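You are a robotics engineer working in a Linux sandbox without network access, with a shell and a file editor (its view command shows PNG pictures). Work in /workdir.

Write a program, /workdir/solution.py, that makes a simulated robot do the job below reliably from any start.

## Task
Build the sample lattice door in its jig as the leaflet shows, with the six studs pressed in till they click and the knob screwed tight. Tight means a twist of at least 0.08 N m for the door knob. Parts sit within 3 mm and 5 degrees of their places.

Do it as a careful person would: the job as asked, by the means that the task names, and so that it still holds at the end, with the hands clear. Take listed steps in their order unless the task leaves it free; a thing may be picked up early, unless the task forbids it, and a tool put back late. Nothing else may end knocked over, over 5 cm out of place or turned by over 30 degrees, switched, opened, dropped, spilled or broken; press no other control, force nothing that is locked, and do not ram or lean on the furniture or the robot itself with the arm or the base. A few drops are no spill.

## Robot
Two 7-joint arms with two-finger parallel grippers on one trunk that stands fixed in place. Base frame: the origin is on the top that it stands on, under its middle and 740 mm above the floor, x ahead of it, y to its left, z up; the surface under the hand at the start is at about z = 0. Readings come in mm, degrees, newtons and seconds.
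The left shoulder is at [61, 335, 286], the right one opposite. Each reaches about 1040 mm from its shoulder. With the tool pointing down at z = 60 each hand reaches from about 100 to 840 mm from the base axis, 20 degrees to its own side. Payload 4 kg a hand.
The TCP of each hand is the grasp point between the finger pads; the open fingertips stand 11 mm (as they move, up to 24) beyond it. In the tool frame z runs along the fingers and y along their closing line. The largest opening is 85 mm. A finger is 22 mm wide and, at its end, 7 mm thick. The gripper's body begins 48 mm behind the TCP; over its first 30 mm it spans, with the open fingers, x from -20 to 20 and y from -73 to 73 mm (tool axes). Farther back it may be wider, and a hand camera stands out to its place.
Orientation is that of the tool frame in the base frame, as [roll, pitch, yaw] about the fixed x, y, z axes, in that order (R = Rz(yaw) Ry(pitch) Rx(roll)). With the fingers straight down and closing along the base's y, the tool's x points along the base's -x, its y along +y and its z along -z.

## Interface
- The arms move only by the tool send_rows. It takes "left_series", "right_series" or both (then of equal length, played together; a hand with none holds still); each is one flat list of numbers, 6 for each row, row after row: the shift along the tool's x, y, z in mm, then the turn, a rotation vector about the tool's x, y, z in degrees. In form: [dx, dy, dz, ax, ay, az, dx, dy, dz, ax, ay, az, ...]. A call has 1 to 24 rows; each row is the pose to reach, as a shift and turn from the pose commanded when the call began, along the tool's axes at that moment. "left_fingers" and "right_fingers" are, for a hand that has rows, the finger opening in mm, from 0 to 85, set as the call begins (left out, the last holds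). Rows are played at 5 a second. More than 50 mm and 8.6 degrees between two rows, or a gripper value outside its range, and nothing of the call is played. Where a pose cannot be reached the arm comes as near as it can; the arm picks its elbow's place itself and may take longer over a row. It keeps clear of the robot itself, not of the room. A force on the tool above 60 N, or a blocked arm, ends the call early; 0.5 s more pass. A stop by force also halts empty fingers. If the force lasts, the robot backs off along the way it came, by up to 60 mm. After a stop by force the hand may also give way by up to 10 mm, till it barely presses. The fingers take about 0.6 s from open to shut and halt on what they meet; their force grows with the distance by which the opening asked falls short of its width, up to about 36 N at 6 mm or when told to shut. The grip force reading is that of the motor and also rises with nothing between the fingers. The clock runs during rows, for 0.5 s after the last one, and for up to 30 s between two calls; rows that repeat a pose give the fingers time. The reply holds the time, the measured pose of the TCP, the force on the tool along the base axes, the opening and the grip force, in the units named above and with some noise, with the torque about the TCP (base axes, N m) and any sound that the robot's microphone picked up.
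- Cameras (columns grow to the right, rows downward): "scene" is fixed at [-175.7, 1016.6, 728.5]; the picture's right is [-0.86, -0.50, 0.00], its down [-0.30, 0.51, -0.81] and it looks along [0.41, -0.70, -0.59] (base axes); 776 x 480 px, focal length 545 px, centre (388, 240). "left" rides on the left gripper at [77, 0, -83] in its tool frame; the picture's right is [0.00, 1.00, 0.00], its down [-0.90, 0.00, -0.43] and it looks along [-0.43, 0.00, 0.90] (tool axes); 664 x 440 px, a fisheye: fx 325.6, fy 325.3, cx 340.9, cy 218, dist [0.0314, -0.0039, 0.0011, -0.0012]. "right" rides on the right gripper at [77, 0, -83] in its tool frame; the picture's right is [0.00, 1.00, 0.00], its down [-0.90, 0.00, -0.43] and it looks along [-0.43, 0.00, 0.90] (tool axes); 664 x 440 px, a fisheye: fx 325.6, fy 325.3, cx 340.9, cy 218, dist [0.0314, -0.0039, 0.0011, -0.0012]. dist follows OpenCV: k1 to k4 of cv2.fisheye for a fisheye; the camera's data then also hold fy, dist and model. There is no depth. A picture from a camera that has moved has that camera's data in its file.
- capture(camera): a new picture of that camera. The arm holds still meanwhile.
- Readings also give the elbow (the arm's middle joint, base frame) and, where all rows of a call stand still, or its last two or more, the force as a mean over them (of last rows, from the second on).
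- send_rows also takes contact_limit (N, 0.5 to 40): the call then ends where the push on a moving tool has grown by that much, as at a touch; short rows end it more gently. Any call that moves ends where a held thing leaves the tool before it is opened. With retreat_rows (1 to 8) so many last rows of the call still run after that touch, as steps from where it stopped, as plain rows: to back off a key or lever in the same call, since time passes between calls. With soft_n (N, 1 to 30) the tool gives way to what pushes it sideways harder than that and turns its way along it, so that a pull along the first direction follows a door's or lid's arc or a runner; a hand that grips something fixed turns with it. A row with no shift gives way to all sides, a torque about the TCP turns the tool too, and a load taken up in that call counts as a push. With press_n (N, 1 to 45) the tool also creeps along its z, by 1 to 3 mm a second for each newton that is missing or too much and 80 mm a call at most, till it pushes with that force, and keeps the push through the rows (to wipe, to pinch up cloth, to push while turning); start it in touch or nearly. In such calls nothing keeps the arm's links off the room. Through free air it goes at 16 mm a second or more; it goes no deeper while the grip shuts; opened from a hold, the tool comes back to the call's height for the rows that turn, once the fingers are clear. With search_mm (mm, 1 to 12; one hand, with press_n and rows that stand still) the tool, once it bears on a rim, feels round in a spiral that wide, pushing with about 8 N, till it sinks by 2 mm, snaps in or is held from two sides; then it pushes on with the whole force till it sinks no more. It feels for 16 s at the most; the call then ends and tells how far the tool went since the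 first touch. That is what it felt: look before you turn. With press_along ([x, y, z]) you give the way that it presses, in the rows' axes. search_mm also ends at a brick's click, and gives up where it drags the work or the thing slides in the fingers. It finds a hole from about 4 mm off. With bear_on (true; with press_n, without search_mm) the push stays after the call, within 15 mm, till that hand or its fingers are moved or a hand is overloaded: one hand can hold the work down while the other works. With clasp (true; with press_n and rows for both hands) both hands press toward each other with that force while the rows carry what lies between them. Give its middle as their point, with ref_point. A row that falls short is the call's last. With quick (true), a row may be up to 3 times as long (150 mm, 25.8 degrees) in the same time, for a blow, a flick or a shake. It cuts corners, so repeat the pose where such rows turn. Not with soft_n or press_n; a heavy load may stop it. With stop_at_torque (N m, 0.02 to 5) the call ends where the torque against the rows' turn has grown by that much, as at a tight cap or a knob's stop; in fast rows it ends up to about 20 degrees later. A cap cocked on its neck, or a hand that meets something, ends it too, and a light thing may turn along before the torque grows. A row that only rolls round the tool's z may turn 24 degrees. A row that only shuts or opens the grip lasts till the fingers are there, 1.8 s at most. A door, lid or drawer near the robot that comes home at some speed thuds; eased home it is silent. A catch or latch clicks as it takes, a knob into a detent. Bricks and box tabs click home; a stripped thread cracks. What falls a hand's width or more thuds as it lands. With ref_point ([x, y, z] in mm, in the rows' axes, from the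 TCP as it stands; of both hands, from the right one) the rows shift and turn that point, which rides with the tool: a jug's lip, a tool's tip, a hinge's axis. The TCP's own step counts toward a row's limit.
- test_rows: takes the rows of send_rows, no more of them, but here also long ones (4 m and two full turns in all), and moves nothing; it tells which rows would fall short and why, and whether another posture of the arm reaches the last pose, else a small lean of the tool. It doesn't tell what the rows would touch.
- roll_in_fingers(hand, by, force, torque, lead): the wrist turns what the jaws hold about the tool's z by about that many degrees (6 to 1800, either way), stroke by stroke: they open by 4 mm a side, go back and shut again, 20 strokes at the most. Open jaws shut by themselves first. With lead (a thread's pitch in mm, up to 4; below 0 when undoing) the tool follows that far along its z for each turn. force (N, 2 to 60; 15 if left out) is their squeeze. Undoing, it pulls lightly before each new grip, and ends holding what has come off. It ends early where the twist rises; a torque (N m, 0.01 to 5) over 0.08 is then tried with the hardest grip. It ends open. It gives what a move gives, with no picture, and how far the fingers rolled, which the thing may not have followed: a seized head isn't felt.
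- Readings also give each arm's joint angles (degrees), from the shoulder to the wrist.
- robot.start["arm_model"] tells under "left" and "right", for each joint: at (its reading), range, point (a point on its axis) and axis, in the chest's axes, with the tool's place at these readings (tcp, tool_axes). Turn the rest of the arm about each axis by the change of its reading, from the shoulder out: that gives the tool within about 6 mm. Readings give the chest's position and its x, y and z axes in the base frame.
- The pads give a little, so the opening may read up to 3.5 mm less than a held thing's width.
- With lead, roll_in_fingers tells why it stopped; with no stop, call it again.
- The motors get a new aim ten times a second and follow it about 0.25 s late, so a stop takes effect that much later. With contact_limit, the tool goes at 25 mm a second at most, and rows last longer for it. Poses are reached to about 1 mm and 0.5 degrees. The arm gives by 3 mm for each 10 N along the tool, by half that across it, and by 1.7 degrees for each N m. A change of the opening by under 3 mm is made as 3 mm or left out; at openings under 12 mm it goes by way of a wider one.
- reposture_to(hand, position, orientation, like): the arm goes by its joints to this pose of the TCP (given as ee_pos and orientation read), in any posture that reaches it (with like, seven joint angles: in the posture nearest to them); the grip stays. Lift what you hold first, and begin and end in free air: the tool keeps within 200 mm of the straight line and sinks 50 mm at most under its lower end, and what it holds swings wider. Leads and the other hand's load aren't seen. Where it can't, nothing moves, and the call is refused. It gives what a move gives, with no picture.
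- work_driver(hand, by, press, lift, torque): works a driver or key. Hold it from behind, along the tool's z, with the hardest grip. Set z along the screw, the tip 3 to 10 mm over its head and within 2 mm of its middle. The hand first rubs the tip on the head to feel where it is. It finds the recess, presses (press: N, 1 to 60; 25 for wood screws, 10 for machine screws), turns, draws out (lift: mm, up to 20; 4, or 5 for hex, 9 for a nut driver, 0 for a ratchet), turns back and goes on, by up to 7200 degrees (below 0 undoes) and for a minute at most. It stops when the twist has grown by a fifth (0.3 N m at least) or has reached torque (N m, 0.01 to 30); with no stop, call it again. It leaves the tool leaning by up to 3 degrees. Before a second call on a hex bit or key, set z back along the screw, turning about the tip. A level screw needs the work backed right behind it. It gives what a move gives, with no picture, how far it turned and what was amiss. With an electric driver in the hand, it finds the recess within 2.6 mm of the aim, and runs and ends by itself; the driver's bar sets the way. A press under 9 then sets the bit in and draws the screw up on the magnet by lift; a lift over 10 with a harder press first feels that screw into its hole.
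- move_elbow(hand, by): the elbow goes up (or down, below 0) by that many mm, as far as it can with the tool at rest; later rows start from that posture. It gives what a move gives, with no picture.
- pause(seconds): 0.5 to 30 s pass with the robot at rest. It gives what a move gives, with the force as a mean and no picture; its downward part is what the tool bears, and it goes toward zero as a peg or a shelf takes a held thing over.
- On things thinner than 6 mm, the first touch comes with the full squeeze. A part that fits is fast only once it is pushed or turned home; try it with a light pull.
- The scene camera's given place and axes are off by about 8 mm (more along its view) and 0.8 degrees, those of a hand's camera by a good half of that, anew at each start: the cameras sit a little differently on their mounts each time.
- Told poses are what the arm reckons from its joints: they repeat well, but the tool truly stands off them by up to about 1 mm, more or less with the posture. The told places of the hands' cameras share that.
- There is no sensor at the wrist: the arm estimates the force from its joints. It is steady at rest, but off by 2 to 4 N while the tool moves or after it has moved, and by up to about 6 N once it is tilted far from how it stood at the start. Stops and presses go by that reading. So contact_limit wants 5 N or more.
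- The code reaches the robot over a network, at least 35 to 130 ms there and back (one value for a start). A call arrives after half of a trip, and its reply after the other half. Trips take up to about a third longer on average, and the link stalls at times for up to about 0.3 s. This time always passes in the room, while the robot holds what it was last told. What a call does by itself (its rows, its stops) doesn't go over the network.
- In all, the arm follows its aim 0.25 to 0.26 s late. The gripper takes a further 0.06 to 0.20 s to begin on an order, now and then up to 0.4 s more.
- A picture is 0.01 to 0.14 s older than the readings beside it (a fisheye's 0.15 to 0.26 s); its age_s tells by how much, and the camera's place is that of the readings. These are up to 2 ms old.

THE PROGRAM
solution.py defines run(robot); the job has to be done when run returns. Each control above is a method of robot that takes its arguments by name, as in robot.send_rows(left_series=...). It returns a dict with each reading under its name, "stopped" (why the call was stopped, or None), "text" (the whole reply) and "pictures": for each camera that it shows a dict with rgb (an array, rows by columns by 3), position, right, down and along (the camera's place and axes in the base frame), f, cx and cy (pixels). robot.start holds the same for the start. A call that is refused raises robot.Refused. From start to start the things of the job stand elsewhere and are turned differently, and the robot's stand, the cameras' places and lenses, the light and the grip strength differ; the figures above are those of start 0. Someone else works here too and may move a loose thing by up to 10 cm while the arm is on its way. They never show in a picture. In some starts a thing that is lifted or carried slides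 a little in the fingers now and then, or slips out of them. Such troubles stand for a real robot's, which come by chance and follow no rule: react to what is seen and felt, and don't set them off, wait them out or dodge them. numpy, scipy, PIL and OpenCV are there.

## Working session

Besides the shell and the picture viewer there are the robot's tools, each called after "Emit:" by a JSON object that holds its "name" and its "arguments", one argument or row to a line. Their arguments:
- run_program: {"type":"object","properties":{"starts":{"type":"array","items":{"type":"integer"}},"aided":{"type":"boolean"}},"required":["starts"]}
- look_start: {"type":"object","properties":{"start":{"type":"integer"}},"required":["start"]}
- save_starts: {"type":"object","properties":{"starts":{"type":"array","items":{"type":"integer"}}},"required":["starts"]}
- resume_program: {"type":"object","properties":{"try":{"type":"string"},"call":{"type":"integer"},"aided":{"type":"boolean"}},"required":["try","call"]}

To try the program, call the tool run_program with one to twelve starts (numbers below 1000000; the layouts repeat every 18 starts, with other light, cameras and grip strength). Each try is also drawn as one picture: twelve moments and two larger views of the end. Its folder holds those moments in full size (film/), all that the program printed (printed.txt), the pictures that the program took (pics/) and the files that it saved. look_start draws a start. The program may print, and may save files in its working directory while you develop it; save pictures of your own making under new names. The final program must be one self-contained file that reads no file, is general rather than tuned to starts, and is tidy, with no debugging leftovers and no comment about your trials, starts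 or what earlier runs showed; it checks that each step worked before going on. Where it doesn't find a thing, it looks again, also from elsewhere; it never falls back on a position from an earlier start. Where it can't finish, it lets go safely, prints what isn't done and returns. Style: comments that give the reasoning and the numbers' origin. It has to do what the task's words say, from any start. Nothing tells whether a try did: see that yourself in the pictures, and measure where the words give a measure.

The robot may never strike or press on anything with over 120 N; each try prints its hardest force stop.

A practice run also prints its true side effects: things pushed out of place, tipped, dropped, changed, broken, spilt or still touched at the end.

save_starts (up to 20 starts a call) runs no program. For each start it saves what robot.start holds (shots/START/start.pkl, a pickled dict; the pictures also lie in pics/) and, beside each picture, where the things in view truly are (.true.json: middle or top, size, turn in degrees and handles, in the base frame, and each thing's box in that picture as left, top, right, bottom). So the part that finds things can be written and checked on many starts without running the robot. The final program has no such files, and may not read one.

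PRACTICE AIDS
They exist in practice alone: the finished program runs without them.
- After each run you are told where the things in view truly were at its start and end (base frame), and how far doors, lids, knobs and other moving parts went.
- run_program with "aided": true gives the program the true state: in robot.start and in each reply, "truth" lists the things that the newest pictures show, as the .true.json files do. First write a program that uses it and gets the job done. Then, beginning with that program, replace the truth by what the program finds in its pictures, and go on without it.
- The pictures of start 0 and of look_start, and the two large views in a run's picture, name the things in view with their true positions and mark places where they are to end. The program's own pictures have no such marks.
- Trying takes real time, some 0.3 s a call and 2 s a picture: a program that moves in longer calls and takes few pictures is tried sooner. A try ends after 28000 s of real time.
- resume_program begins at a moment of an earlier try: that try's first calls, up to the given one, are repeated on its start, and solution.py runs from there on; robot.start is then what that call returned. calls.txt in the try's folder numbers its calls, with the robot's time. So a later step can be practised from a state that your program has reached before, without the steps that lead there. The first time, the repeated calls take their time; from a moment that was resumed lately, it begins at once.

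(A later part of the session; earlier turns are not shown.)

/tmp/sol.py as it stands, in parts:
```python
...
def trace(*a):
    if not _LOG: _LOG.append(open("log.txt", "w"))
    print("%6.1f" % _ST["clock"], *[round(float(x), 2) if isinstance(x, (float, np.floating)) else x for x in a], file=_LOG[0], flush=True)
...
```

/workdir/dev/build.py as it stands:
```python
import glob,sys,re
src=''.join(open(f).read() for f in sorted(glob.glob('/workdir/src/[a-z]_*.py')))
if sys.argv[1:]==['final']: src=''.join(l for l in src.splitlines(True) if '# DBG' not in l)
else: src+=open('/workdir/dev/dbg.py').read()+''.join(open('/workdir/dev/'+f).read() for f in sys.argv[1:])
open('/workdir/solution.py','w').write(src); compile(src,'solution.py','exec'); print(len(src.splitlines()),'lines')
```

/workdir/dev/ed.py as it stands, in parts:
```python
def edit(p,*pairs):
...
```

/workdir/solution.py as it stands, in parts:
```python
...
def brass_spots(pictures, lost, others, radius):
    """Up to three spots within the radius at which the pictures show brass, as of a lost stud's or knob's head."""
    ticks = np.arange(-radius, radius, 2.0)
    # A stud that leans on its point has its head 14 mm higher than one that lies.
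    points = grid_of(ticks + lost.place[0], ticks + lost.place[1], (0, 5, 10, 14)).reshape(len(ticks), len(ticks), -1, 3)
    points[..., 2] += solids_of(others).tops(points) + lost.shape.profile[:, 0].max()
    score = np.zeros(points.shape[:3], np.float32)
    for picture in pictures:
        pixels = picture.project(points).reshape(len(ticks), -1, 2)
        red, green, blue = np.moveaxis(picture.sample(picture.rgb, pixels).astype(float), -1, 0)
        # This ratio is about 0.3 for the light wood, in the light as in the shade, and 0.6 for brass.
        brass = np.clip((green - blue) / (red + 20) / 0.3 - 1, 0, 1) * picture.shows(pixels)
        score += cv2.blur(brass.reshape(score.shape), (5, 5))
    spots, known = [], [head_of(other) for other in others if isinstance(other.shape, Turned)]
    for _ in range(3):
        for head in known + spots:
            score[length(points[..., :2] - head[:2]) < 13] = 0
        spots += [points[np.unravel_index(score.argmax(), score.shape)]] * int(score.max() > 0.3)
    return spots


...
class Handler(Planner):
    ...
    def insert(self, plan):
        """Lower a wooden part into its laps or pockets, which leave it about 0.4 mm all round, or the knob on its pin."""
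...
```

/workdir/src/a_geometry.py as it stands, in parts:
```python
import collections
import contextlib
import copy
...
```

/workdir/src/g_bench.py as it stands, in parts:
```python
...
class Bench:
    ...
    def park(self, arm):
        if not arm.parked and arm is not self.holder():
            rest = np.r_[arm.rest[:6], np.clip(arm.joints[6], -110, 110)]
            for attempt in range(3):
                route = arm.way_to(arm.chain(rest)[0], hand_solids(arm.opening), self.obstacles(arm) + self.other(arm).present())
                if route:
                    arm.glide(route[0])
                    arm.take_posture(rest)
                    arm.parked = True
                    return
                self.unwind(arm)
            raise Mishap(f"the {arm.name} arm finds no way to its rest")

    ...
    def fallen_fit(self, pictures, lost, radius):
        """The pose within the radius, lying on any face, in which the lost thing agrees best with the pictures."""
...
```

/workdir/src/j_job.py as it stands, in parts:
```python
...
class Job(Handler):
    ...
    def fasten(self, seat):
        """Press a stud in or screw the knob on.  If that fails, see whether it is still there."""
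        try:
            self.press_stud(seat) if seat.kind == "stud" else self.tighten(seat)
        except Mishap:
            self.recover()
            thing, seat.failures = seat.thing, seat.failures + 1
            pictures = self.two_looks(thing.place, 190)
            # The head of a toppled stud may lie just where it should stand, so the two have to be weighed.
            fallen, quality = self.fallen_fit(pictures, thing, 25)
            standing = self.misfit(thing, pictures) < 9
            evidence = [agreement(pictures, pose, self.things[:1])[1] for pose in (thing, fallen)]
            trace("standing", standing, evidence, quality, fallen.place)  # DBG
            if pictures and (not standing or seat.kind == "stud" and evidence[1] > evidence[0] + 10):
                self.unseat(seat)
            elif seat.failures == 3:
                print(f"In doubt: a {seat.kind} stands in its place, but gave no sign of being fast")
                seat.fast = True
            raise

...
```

View /workdir/pics/p.png

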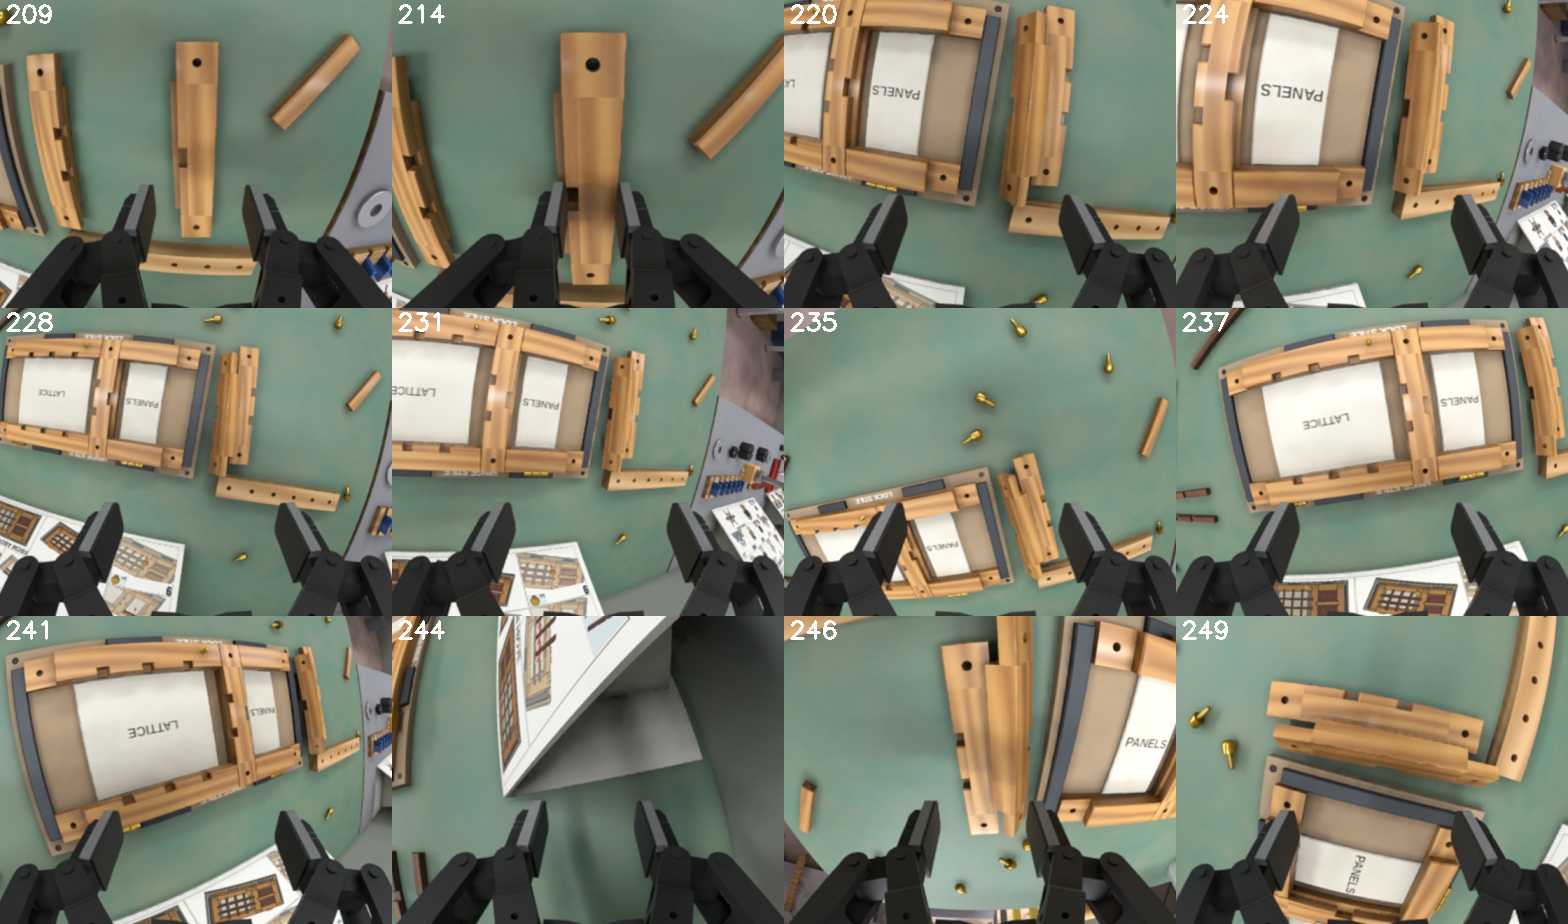

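View /workdir/pics/q.png

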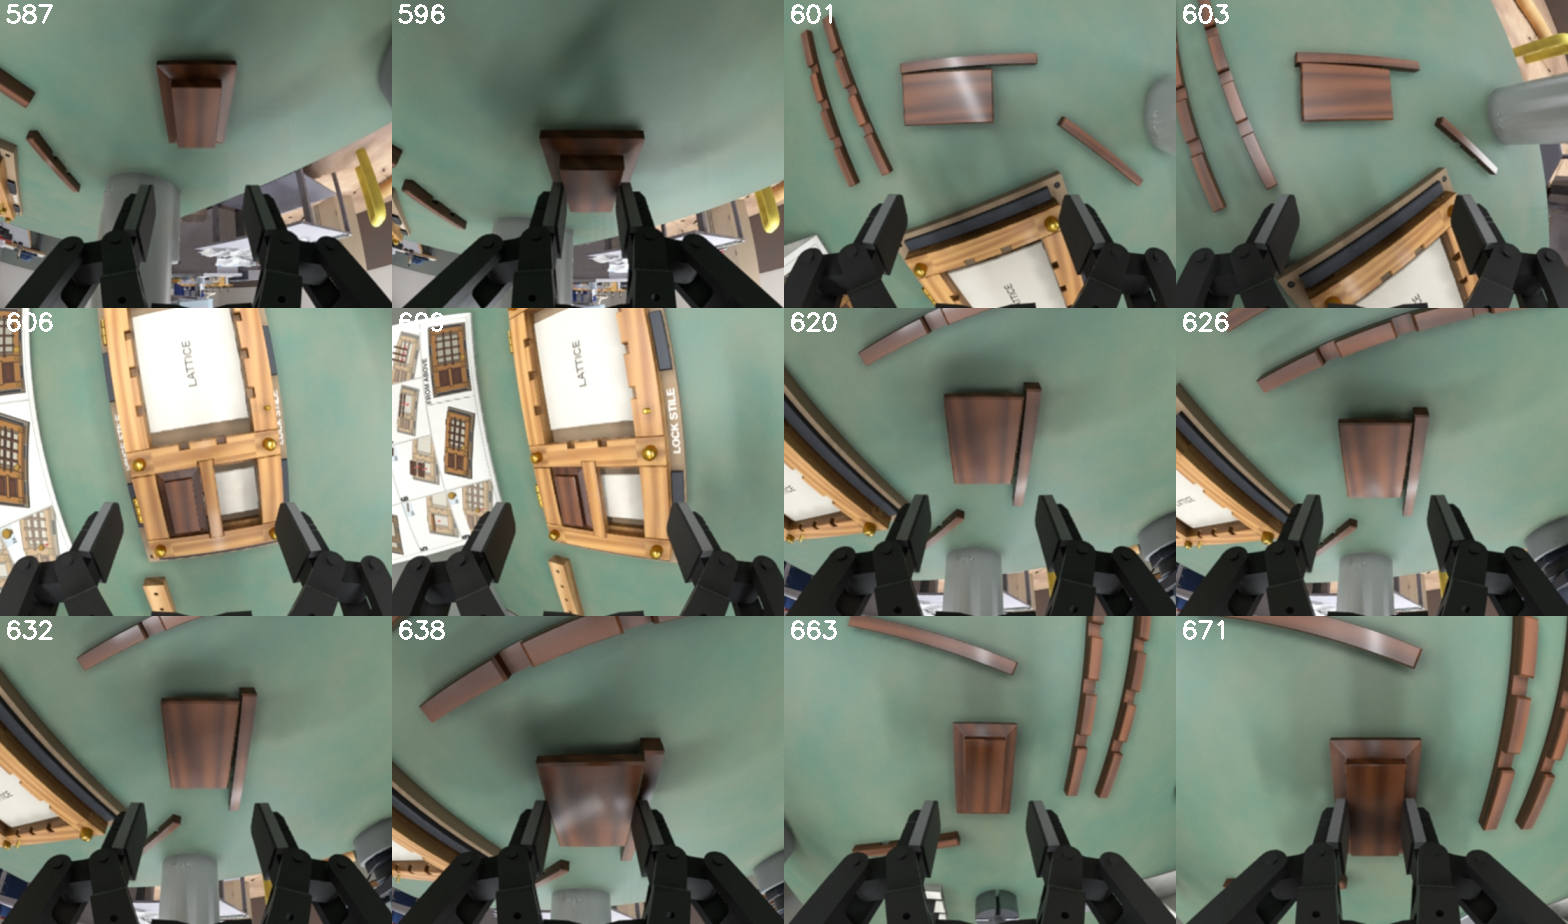

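```bash
cd /workdir && python3 - <<'E'
import sys; sys.path.insert(0,'/workdir/dev')
from ed import edit
edit('src/a_geometry.py',('import collections\nimport contextlib','''"""Build the sample lattice door in its jig, in the order of the leaflet.

There is no depth picture, so each thing is found by fitting its known shape to the edges in the hand cameras' pictures.
The jig comes first, and also tells how the cameras truly sit on the hands.  Each part is measured again before it is
taken and once more in the fingers, against the door; it is then lowered till it is felt.  A step counts as done only
on a sign: a wooden part is felt at its height, a stud is heard to click, the knob's twist rises.  Whatever slips,
falls or has been moved is sought and taken anew.
"""
import collections
import contextlib'''))
edit('src/g_bench.py',('for attempt in range(3):\n                route = arm.way_to','for _ in range(3):\n                route = arm.way_to'))
edit('src/j_job.py',('fallen, quality = self.fallen_fit(pictures, thing, 25)','fallen, _ = self.fallen_fit(pictures, thing, 25)'),('trace("standing", standing, evidence, quality, fallen.place)','trace("standing", standing, evidence, fallen.place)'))
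E
python3 dev/build.py final && diff solution.py runs/024_start36/solution.py; cat src/a_geometry.py src/b_shapes.py | sed -n 100,340p
```

```text
2600 lines
1,8d0
< """Build the sample lattice door in its jig, in the order of the leaflet.
< 
< There is no depth picture, so each thing is found by fitting its known shape to the edges in the hand cameras' pictures.
< The jig comes first, and also tells how the cameras truly sit on the hands.  Each part is measured again before it is
< taken and once more in the fingers, against the door; it is then lowered till it is felt.  A step counts as done only
< on a sign: a wooden part is felt at its height, a stud is heard to click, the knob's twist rises.  Whatever slips,
< falls or has been moved is sought and taken anew.
< """
1342c1334
<             for _ in range(3):
---
>             for attempt in range(3):
2519c2511
<             fallen, _ = self.fallen_fit(pictures, thing, 25)
---
>             fallen, quality = self.fallen_fit(pictures, thing, 25)

DOWN = rx(180)  # fingers down, the camera's side of the hand toward +x


# ---------------------------------------------------------------------------
# Shapes of the things
# ---------------------------------------------------------------------------

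def as_boxes(boxes):
    return np.sort(np.array(boxes, float).reshape(-1, 3, 2), axis=2)


def boxes_round(pose, boxes):
    """The upright boxes that hold these ones when they are moved to that pose."""
    corners = apply(pose, [grid_of(*box) for box in boxes])
    return np.stack([corners.min(1), corners.max(1)], -1)


def centre_of(boxes):
    return np.average(boxes.mean(2), 0, np.diff(boxes)[..., 0].prod(1))


class Blocks:
    """A union of boxes (x0, x1, y0, y1, z0, z1) in the frame `axis`, with the mouths (x, y, z) of round holes along z."""

    def __init__(self, boxes, holes=(), pitch=2.5):
        self.axis, self.blocks = at(), as_boxes(boxes)
        self.boxes = self.blocks
        self.holes = np.array(holes, float).reshape(-1, 3)
        axes, points, tangents = np.eye(3), [], []
        for box, axis, side_i, side_j in itertools.product(self.blocks, range(3), (0, 1), (0, 1)):
            i, j = (axis + 1) % 3, (axis + 2) % 3
            span = box[axis, 1] - box[axis, 0] - 2
            count = max(1, int(span / pitch))
            edge = np.zeros((count, 3))
            edge[:, axis] = box[axis, 0] + 1 + (np.arange(count) + 0.5) / count * span
            edge[:, i], edge[:, j] = box[i, side_i], box[j, side_j]
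            # A real edge has material in one of the four quarters round it, or in three.
            filled = sum(self.contains(edge + 0.2 * (a * axes[i] + b * axes[j])).astype(int)
                         for a in (-1, 1) for b in (-1, 1))
            points += list(edge[filled % 2 == 1])
            tangents += [axes[axis]] * int((filled % 2).sum())
        for hole, angle in itertools.product(self.holes, np.arange(12) * math.pi / 6):
            points.append(hole + HOLE_RADIUS * np.array([math.cos(angle), math.sin(angle), 0]))
            tangents.append([-math.sin(angle), math.cos(angle), 0])
        points, first = np.unique(np.round(points, 2), axis=0, return_index=True)
        self.points, self.tangents = points, np.array(tangents)[first]

    def contains(self, points):
        points = points[:, None]
        return ((points > self.blocks[..., 0]) & (points < self.blocks[..., 1])).all(2).any(1)

    def outline(self, eye):
        points = apply(self.axis, self.points)
        seen = ~self.hides(points, eye)
        return points[seen], self.tangents[seen] @ self.axis[:3, :3].T

    def hides(self, points, eye, margin=-0.05):
        points, eye = apply(inverse(self.axis), points), apply(inverse(self.axis), eye)
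        way = unit(eye - points)[:, None]
        way = np.where(np.abs(way) < 1e-9, 1e-9, way)
        near = (self.blocks[..., 0] - margin - points[:, None]) / way
        far = (self.blocks[..., 1] + margin - points[:, None]) / way
        enter, leave = np.minimum(near, far).max(2), np.maximum(near, far).min(2)
        return ((leave > enter) & (leave > 0)).any(1)


class Turned:
    """A solid of revolution about the z of the frame `axis`, with a profile (radius, z) from the bottom up."""

    def __init__(self, profile, boxes, axis=at()):
        self.profile, self.axis, self.boxes = np.array(profile, float), axis, as_boxes(boxes)

    def contains(self, points, margin=0.0):
        radii, heights = self.profile.T
        limit = np.interp(points[..., 2], heights + 1e-6 * np.arange(len(heights)), radii)
        return ((np.hypot(points[..., 0], points[..., 1]) < limit + margin)
                & (points[..., 2] > heights[0] - margin) & (points[..., 2] < heights[-1] + margin))

    def outline(self, eye):
        """The silhouette: where the line of sight grazes a flank or a rim."""
        eye = apply(inverse(self.axis), eye)
        bearing, distance = math.atan2(eye[1], eye[0]), max(math.hypot(eye[0], eye[1]), 1e-6)
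        points, tangents = [], []
        for start, end in zip(self.profile, self.profile[1:]):
            along = unit(end - start)
            cosine = (start[0] - along[0] / (along[1] + 1e-9) * (start[1] - eye[2])) / distance
            if abs(cosine) < 1:
                count = max(1, int(length(end - start) / 1.2))
                for k, side in itertools.product(range(count), (-1, 1)):
                    r, z = start + (end - start) * (k + 0.5) / count
                    angle = bearing + side * math.acos(cosine)
                    points.append((r * math.cos(angle), r * math.sin(angle), z))
                    tangents.append((along[0] * math.cos(angle), along[0] * math.sin(angle), along[1]))
        for r, z in self.profile[self.profile[:, 0] > 0]:
            for angle in np.linspace(0, 2 * math.pi, int(4 * r) + 4, endpoint=False):
                points.append((r * math.cos(angle), r * math.sin(angle), z))
                tangents.append((-math.sin(angle), math.cos(angle), 0))
        points, tangents = np.array(points), np.array(tangents)
        sight = points[:, None] + unit(eye - points)[:, None] * np.arange(-30, 30, 0.4)[:, None]
        grazing = ~self.contains(sight, -0.08).any(1)
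        points, tangents, sight = points[grazing], tangents[grazing], sight[grazing]
        # All tangents get the same sense round the silhouette, so that inside and outside are known.
        beside = 0.6 * unit(np.cross(eye - points, tangents))[:, None]
        wrong = self.contains(sight + beside).sum(1) < self.contains(sight - beside).sum(1)
        return apply(self.axis, points), np.where(wrong[:, None], -tangents, tangents) @ self.axis[:3, :3].T

    def hides(self, points, eye, margin=-0.05):
        points, eye = apply(inverse(self.axis), points), apply(inverse(self.axis), eye)
        way = unit(eye - points)
        nearest = ((np.array([0, 0, self.profile[:, 1].mean()]) - points) * way).sum(1)
        reach = np.maximum(nearest[:, None] + np.arange(-20, 20, 1.0), 0)
        return self.contains(points[:, None] + way[:, None] * reach[..., None], margin).any(1)


def between(start, end, centres, width):
    """The stretches that remain of start..end when notches of that width are cut out."""
    ends = [start] + [centre + side * width / 2 for centre in centres for side in (-1, 1)] + [end]
    return list(zip(ends[::2], ends[1::2]))


# All sizes below were measured on the parts with the hand cameras.  The door's frame has its origin
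# in the middle of the jig, x toward the head rail and y toward the hinge stile.  Each part's frame
# lies in the middle of its underside, with x along its length.
HOLE_RADIUS = 2.7
BOARD_TOP = 12.0
LAP_FLOOR = 10.0  # laps, pockets and ledges all lie at half the frame's thickness
FRAME_TOP = 20.0
STILE_Y = 71.0
RAIL_X = (-156.0, -45.0, 156.0)  # kick, lock and head rail
BAR_Y = (-20.0, 20.0)
BAR_X = (12.25, 55.5, 98.75)
PANEL_X, LATTICE_X = -100.5, 55.5
PIN_X, PIN_Y, PIN_TOP = -6.0, -2.2, 31.0
STUD_SHANK, STUD_HEAD = 16.2, 12.0
STUD_AXIS = at(z=7) @ ry(90)  # a stud's frame is that of a lying one, with x from the shank to the head
KNOB_AXIS = at(z=1) @ ry(-20) @ at(z=12) @ ry(90) @ at(z=-14.5)  # a fallen knob rests on its rim and its stem's end


def jig_shape():
    boxes = [(-190, 190, -100, 100, 0, BOARD_TOP),
             (-128, -73, -56.7, 56.7, 11, 16), (-15, 126.2, -56.7, 56.7, 11, 16)]  # the white pads
    for s in (-1, 1):  # the fences
        boxes += [(s * 170.3, s * 185, -82.5, 82.5, 11, 15),
                  (-130.5, -69.5, s * 85.3, s * 99.5, 11, 15), (29.5, 90.5, s * 85.3, s * 99.5, 11, 15)]
    return Blocks(boxes, pitch=4)


def stile_shape(inner):
    """inner: the side (+1 or -1 along y) that has the pockets for the short bars."""
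    boxes = [(-170, 170, -14, 14, 0, LAP_FLOOR), (-141.7, -59.4, -14, 14, 1, FRAME_TOP),
             (-30.5, 141.7, -14 * inner, 7.2 * inner, 1, FRAME_TOP)]
    boxes += [(a, b, -14, 14, 1, FRAME_TOP) for a, b in between(-30.5, 141.7, BAR_X, 10.8)]
    if inner > 0:
        boxes.append((PIN_X - 2, PIN_X + 2, PIN_Y - 2, PIN_Y + 2, 1, PIN_TOP))
    return Blocks(boxes, [(x, 0, z) for x in RAIL_X for z in (0, LAP_FLOOR)])


def rail_shape(right_side, left_side):
    """Each long side (-y, +y) is "plain" or takes the "muntin" (with the panels' ledge) or the "bars"."""
    boxes = [(-56.8, 56.8, -14, 14, 0, LAP_FLOOR), (-85, 85, -7.2, 7.2, LAP_FLOOR, FRAME_TOP)]
    for s, kind in ((-1, right_side), (1, left_side)):
        centres, width = {"plain": ((), 0), "muntin": ((0,), 16.4), "bars": (BAR_Y, 10.8)}[kind]
        boxes += [(a, b, 0, s * 14, LAP_FLOOR, FRAME_TOP) for a, b in between(-85, 85, centres, width)]
        if kind == "muntin":
            boxes.append((-56.8, 56.8, 0, s * 19, 0, LAP_FLOOR))
    return Blocks(boxes, [(s * STILE_Y, 0, z) for s in (-1, 1) for z in (LAP_FLOOR, FRAME_TOP)])


SHAPES = {
    "hinge stile": stile_shape(-1),
    "lock stile": stile_shape(1),
    "kick rail": rail_shape("muntin", "plain"),
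    "lock rail": rail_shape("bars", "muntin"),
    "head rail": rail_shape("plain", "bars"),
    "muntin": Blocks([(-47.7, 47.7, -8, 8, 0, 12)]),
    "panel": Blocks([(-41, 41, -24, 24, 0, 6), (-31.8, 31.8, -14.8, 14.8, 1, 17)]),
    "long bar": Blocks([(-93, 93, -5, 5, 0, 5.6)] + [
        (a, b, -5, 5, 1, 12) for a, b in between(-93, 93, (-43.25, 0, 43.25), 11.2)], pitch=2),
    "short bar": Blocks([(-63.6, 63.6, -5, 5, 5.6, 12)] + [
        (a, b, -5, 5, 0, 11) for a, b in between(-63.6, 63.6, BAR_Y, 11)], pitch=2),
    "stud": Turned([(0, -STUD_SHANK), (1.4, -STUD_SHANK), (2.8, -13.5), (2.8, 0), (6.8, 0), (6.8, 7), (6, 9.8),
                    (3.5, 11.5), (0, STUD_HEAD)],
                   [(-STUD_SHANK, 0, -2.8, 2.8, 4.2, 9.8), (0, STUD_HEAD, -6.8, 6.8, 0, 13.8)], STUD_AXIS),
    "knob": Turned([(0, 0), (6, 0), (6, 14.5), (12, 14.5), (12, 24.5), (10, 26.8), (5.5, 28.5), (0, 29)],
                   [(-6, 6, -6, 6, 0, 14.5), (-12, 12, -12, 12, 14.5, 29)]),
    # The studs' empty rack is no part of the door, but it lies among the parts and resembles them.
    "rack": Blocks([(-111, 111, -16, 16, 0, 20)]),
    "jig": jig_shape(),
    "leaflet": Blocks([(-210, 210, 0, 0.5, 0, 297)], pitch=6),  # an A3 sheet on a stand
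}


def bounds(shape):
    return shape.boxes.min((0, 2)), shape.boxes.max((0, 2))


@functools.lru_cache(None)
def rolls_of(kind):
    """The angles about its length at which a thing can lie: on those sides of its hull that have its weight over them."""
    if isinstance(SHAPES[kind], Turned):
        return (0, 90, 180) if kind == "knob" else (0,)
    boxes = SHAPES[kind].boxes
    hull = cv2.convexHull(np.vstack([grid_of(*box[1:]) for box in boxes]).astype(np.float32))[:, 0]
    sides = np.roll(hull, -1, 0) - hull
    # The weight's place is good to a millimetre.  Nothing balances on the pin's end, which is 4 mm wide.
    over = np.abs(((centre_of(boxes)[1:] - hull - sides / 2) * unit(sides)).sum(1)) < length(sides) / 2 + 1
    rolls = [-round(math.degrees(math.atan2(z, y))) for y, z in sides[over & (length(sides) > 7)]]
    # A plain block is the same either way up.
    return (0, 90) if len(boxes) == 1 else tuple(sorted(rolls, key=abs))


@functools.lru_cache(None)
def shape_of(kind, roll):
    """The shape of a thing that has rolled over by that angle, again with a level frame under its middle."""
    shape = copy.copy(SHAPES[kind])
    if roll:
        rolled = boxes_round(rx(roll), shape.boxes)
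        level = at(0, -centre_of(rolled)[1], -rolled[:, 2].min()) @ rx(roll)
        shape.axis = KNOB_AXIS if (kind, roll) == ("knob", 90) else level
        shape.boxes = boxes_round(shape.axis, shape.boxes)
    return shape


def fingertip(opening):
    """How far the fingertips stand beyond the TCP: they swing forward as they close (found by touch)."""
    return float(np.interp(opening, (0, 14, 28, 45, 65, 85), (24.8, 25.0, 24.4, 22.6, 18.6, 11.7)))


def finger_boxes(opening):
    """Both fingers with their linkages, as boxes in the tool frame (one hand seen by the other's camera)."""
    y, tip = opening / 2, fingertip(opening)
    one = np.array([(-11, 11, y, y + 7, tip - 38, tip),
                    (-8, 8, y + 6, y + 13.5, tip - 38, tip - 9),
                    (-14, 14, y, y + 28, tip - 56, tip - 33),
                    (-20, 20, y + 2, y + 14, -60, tip - 40),
                    (-19, 19, y + 12, 64 + y / 3.5, -72, tip - 56),
                    (-38, 38, 0, 40, -100, -72)])
    return np.vstack([one, one * (1, 1, -1, -1, 1, 1)])
```

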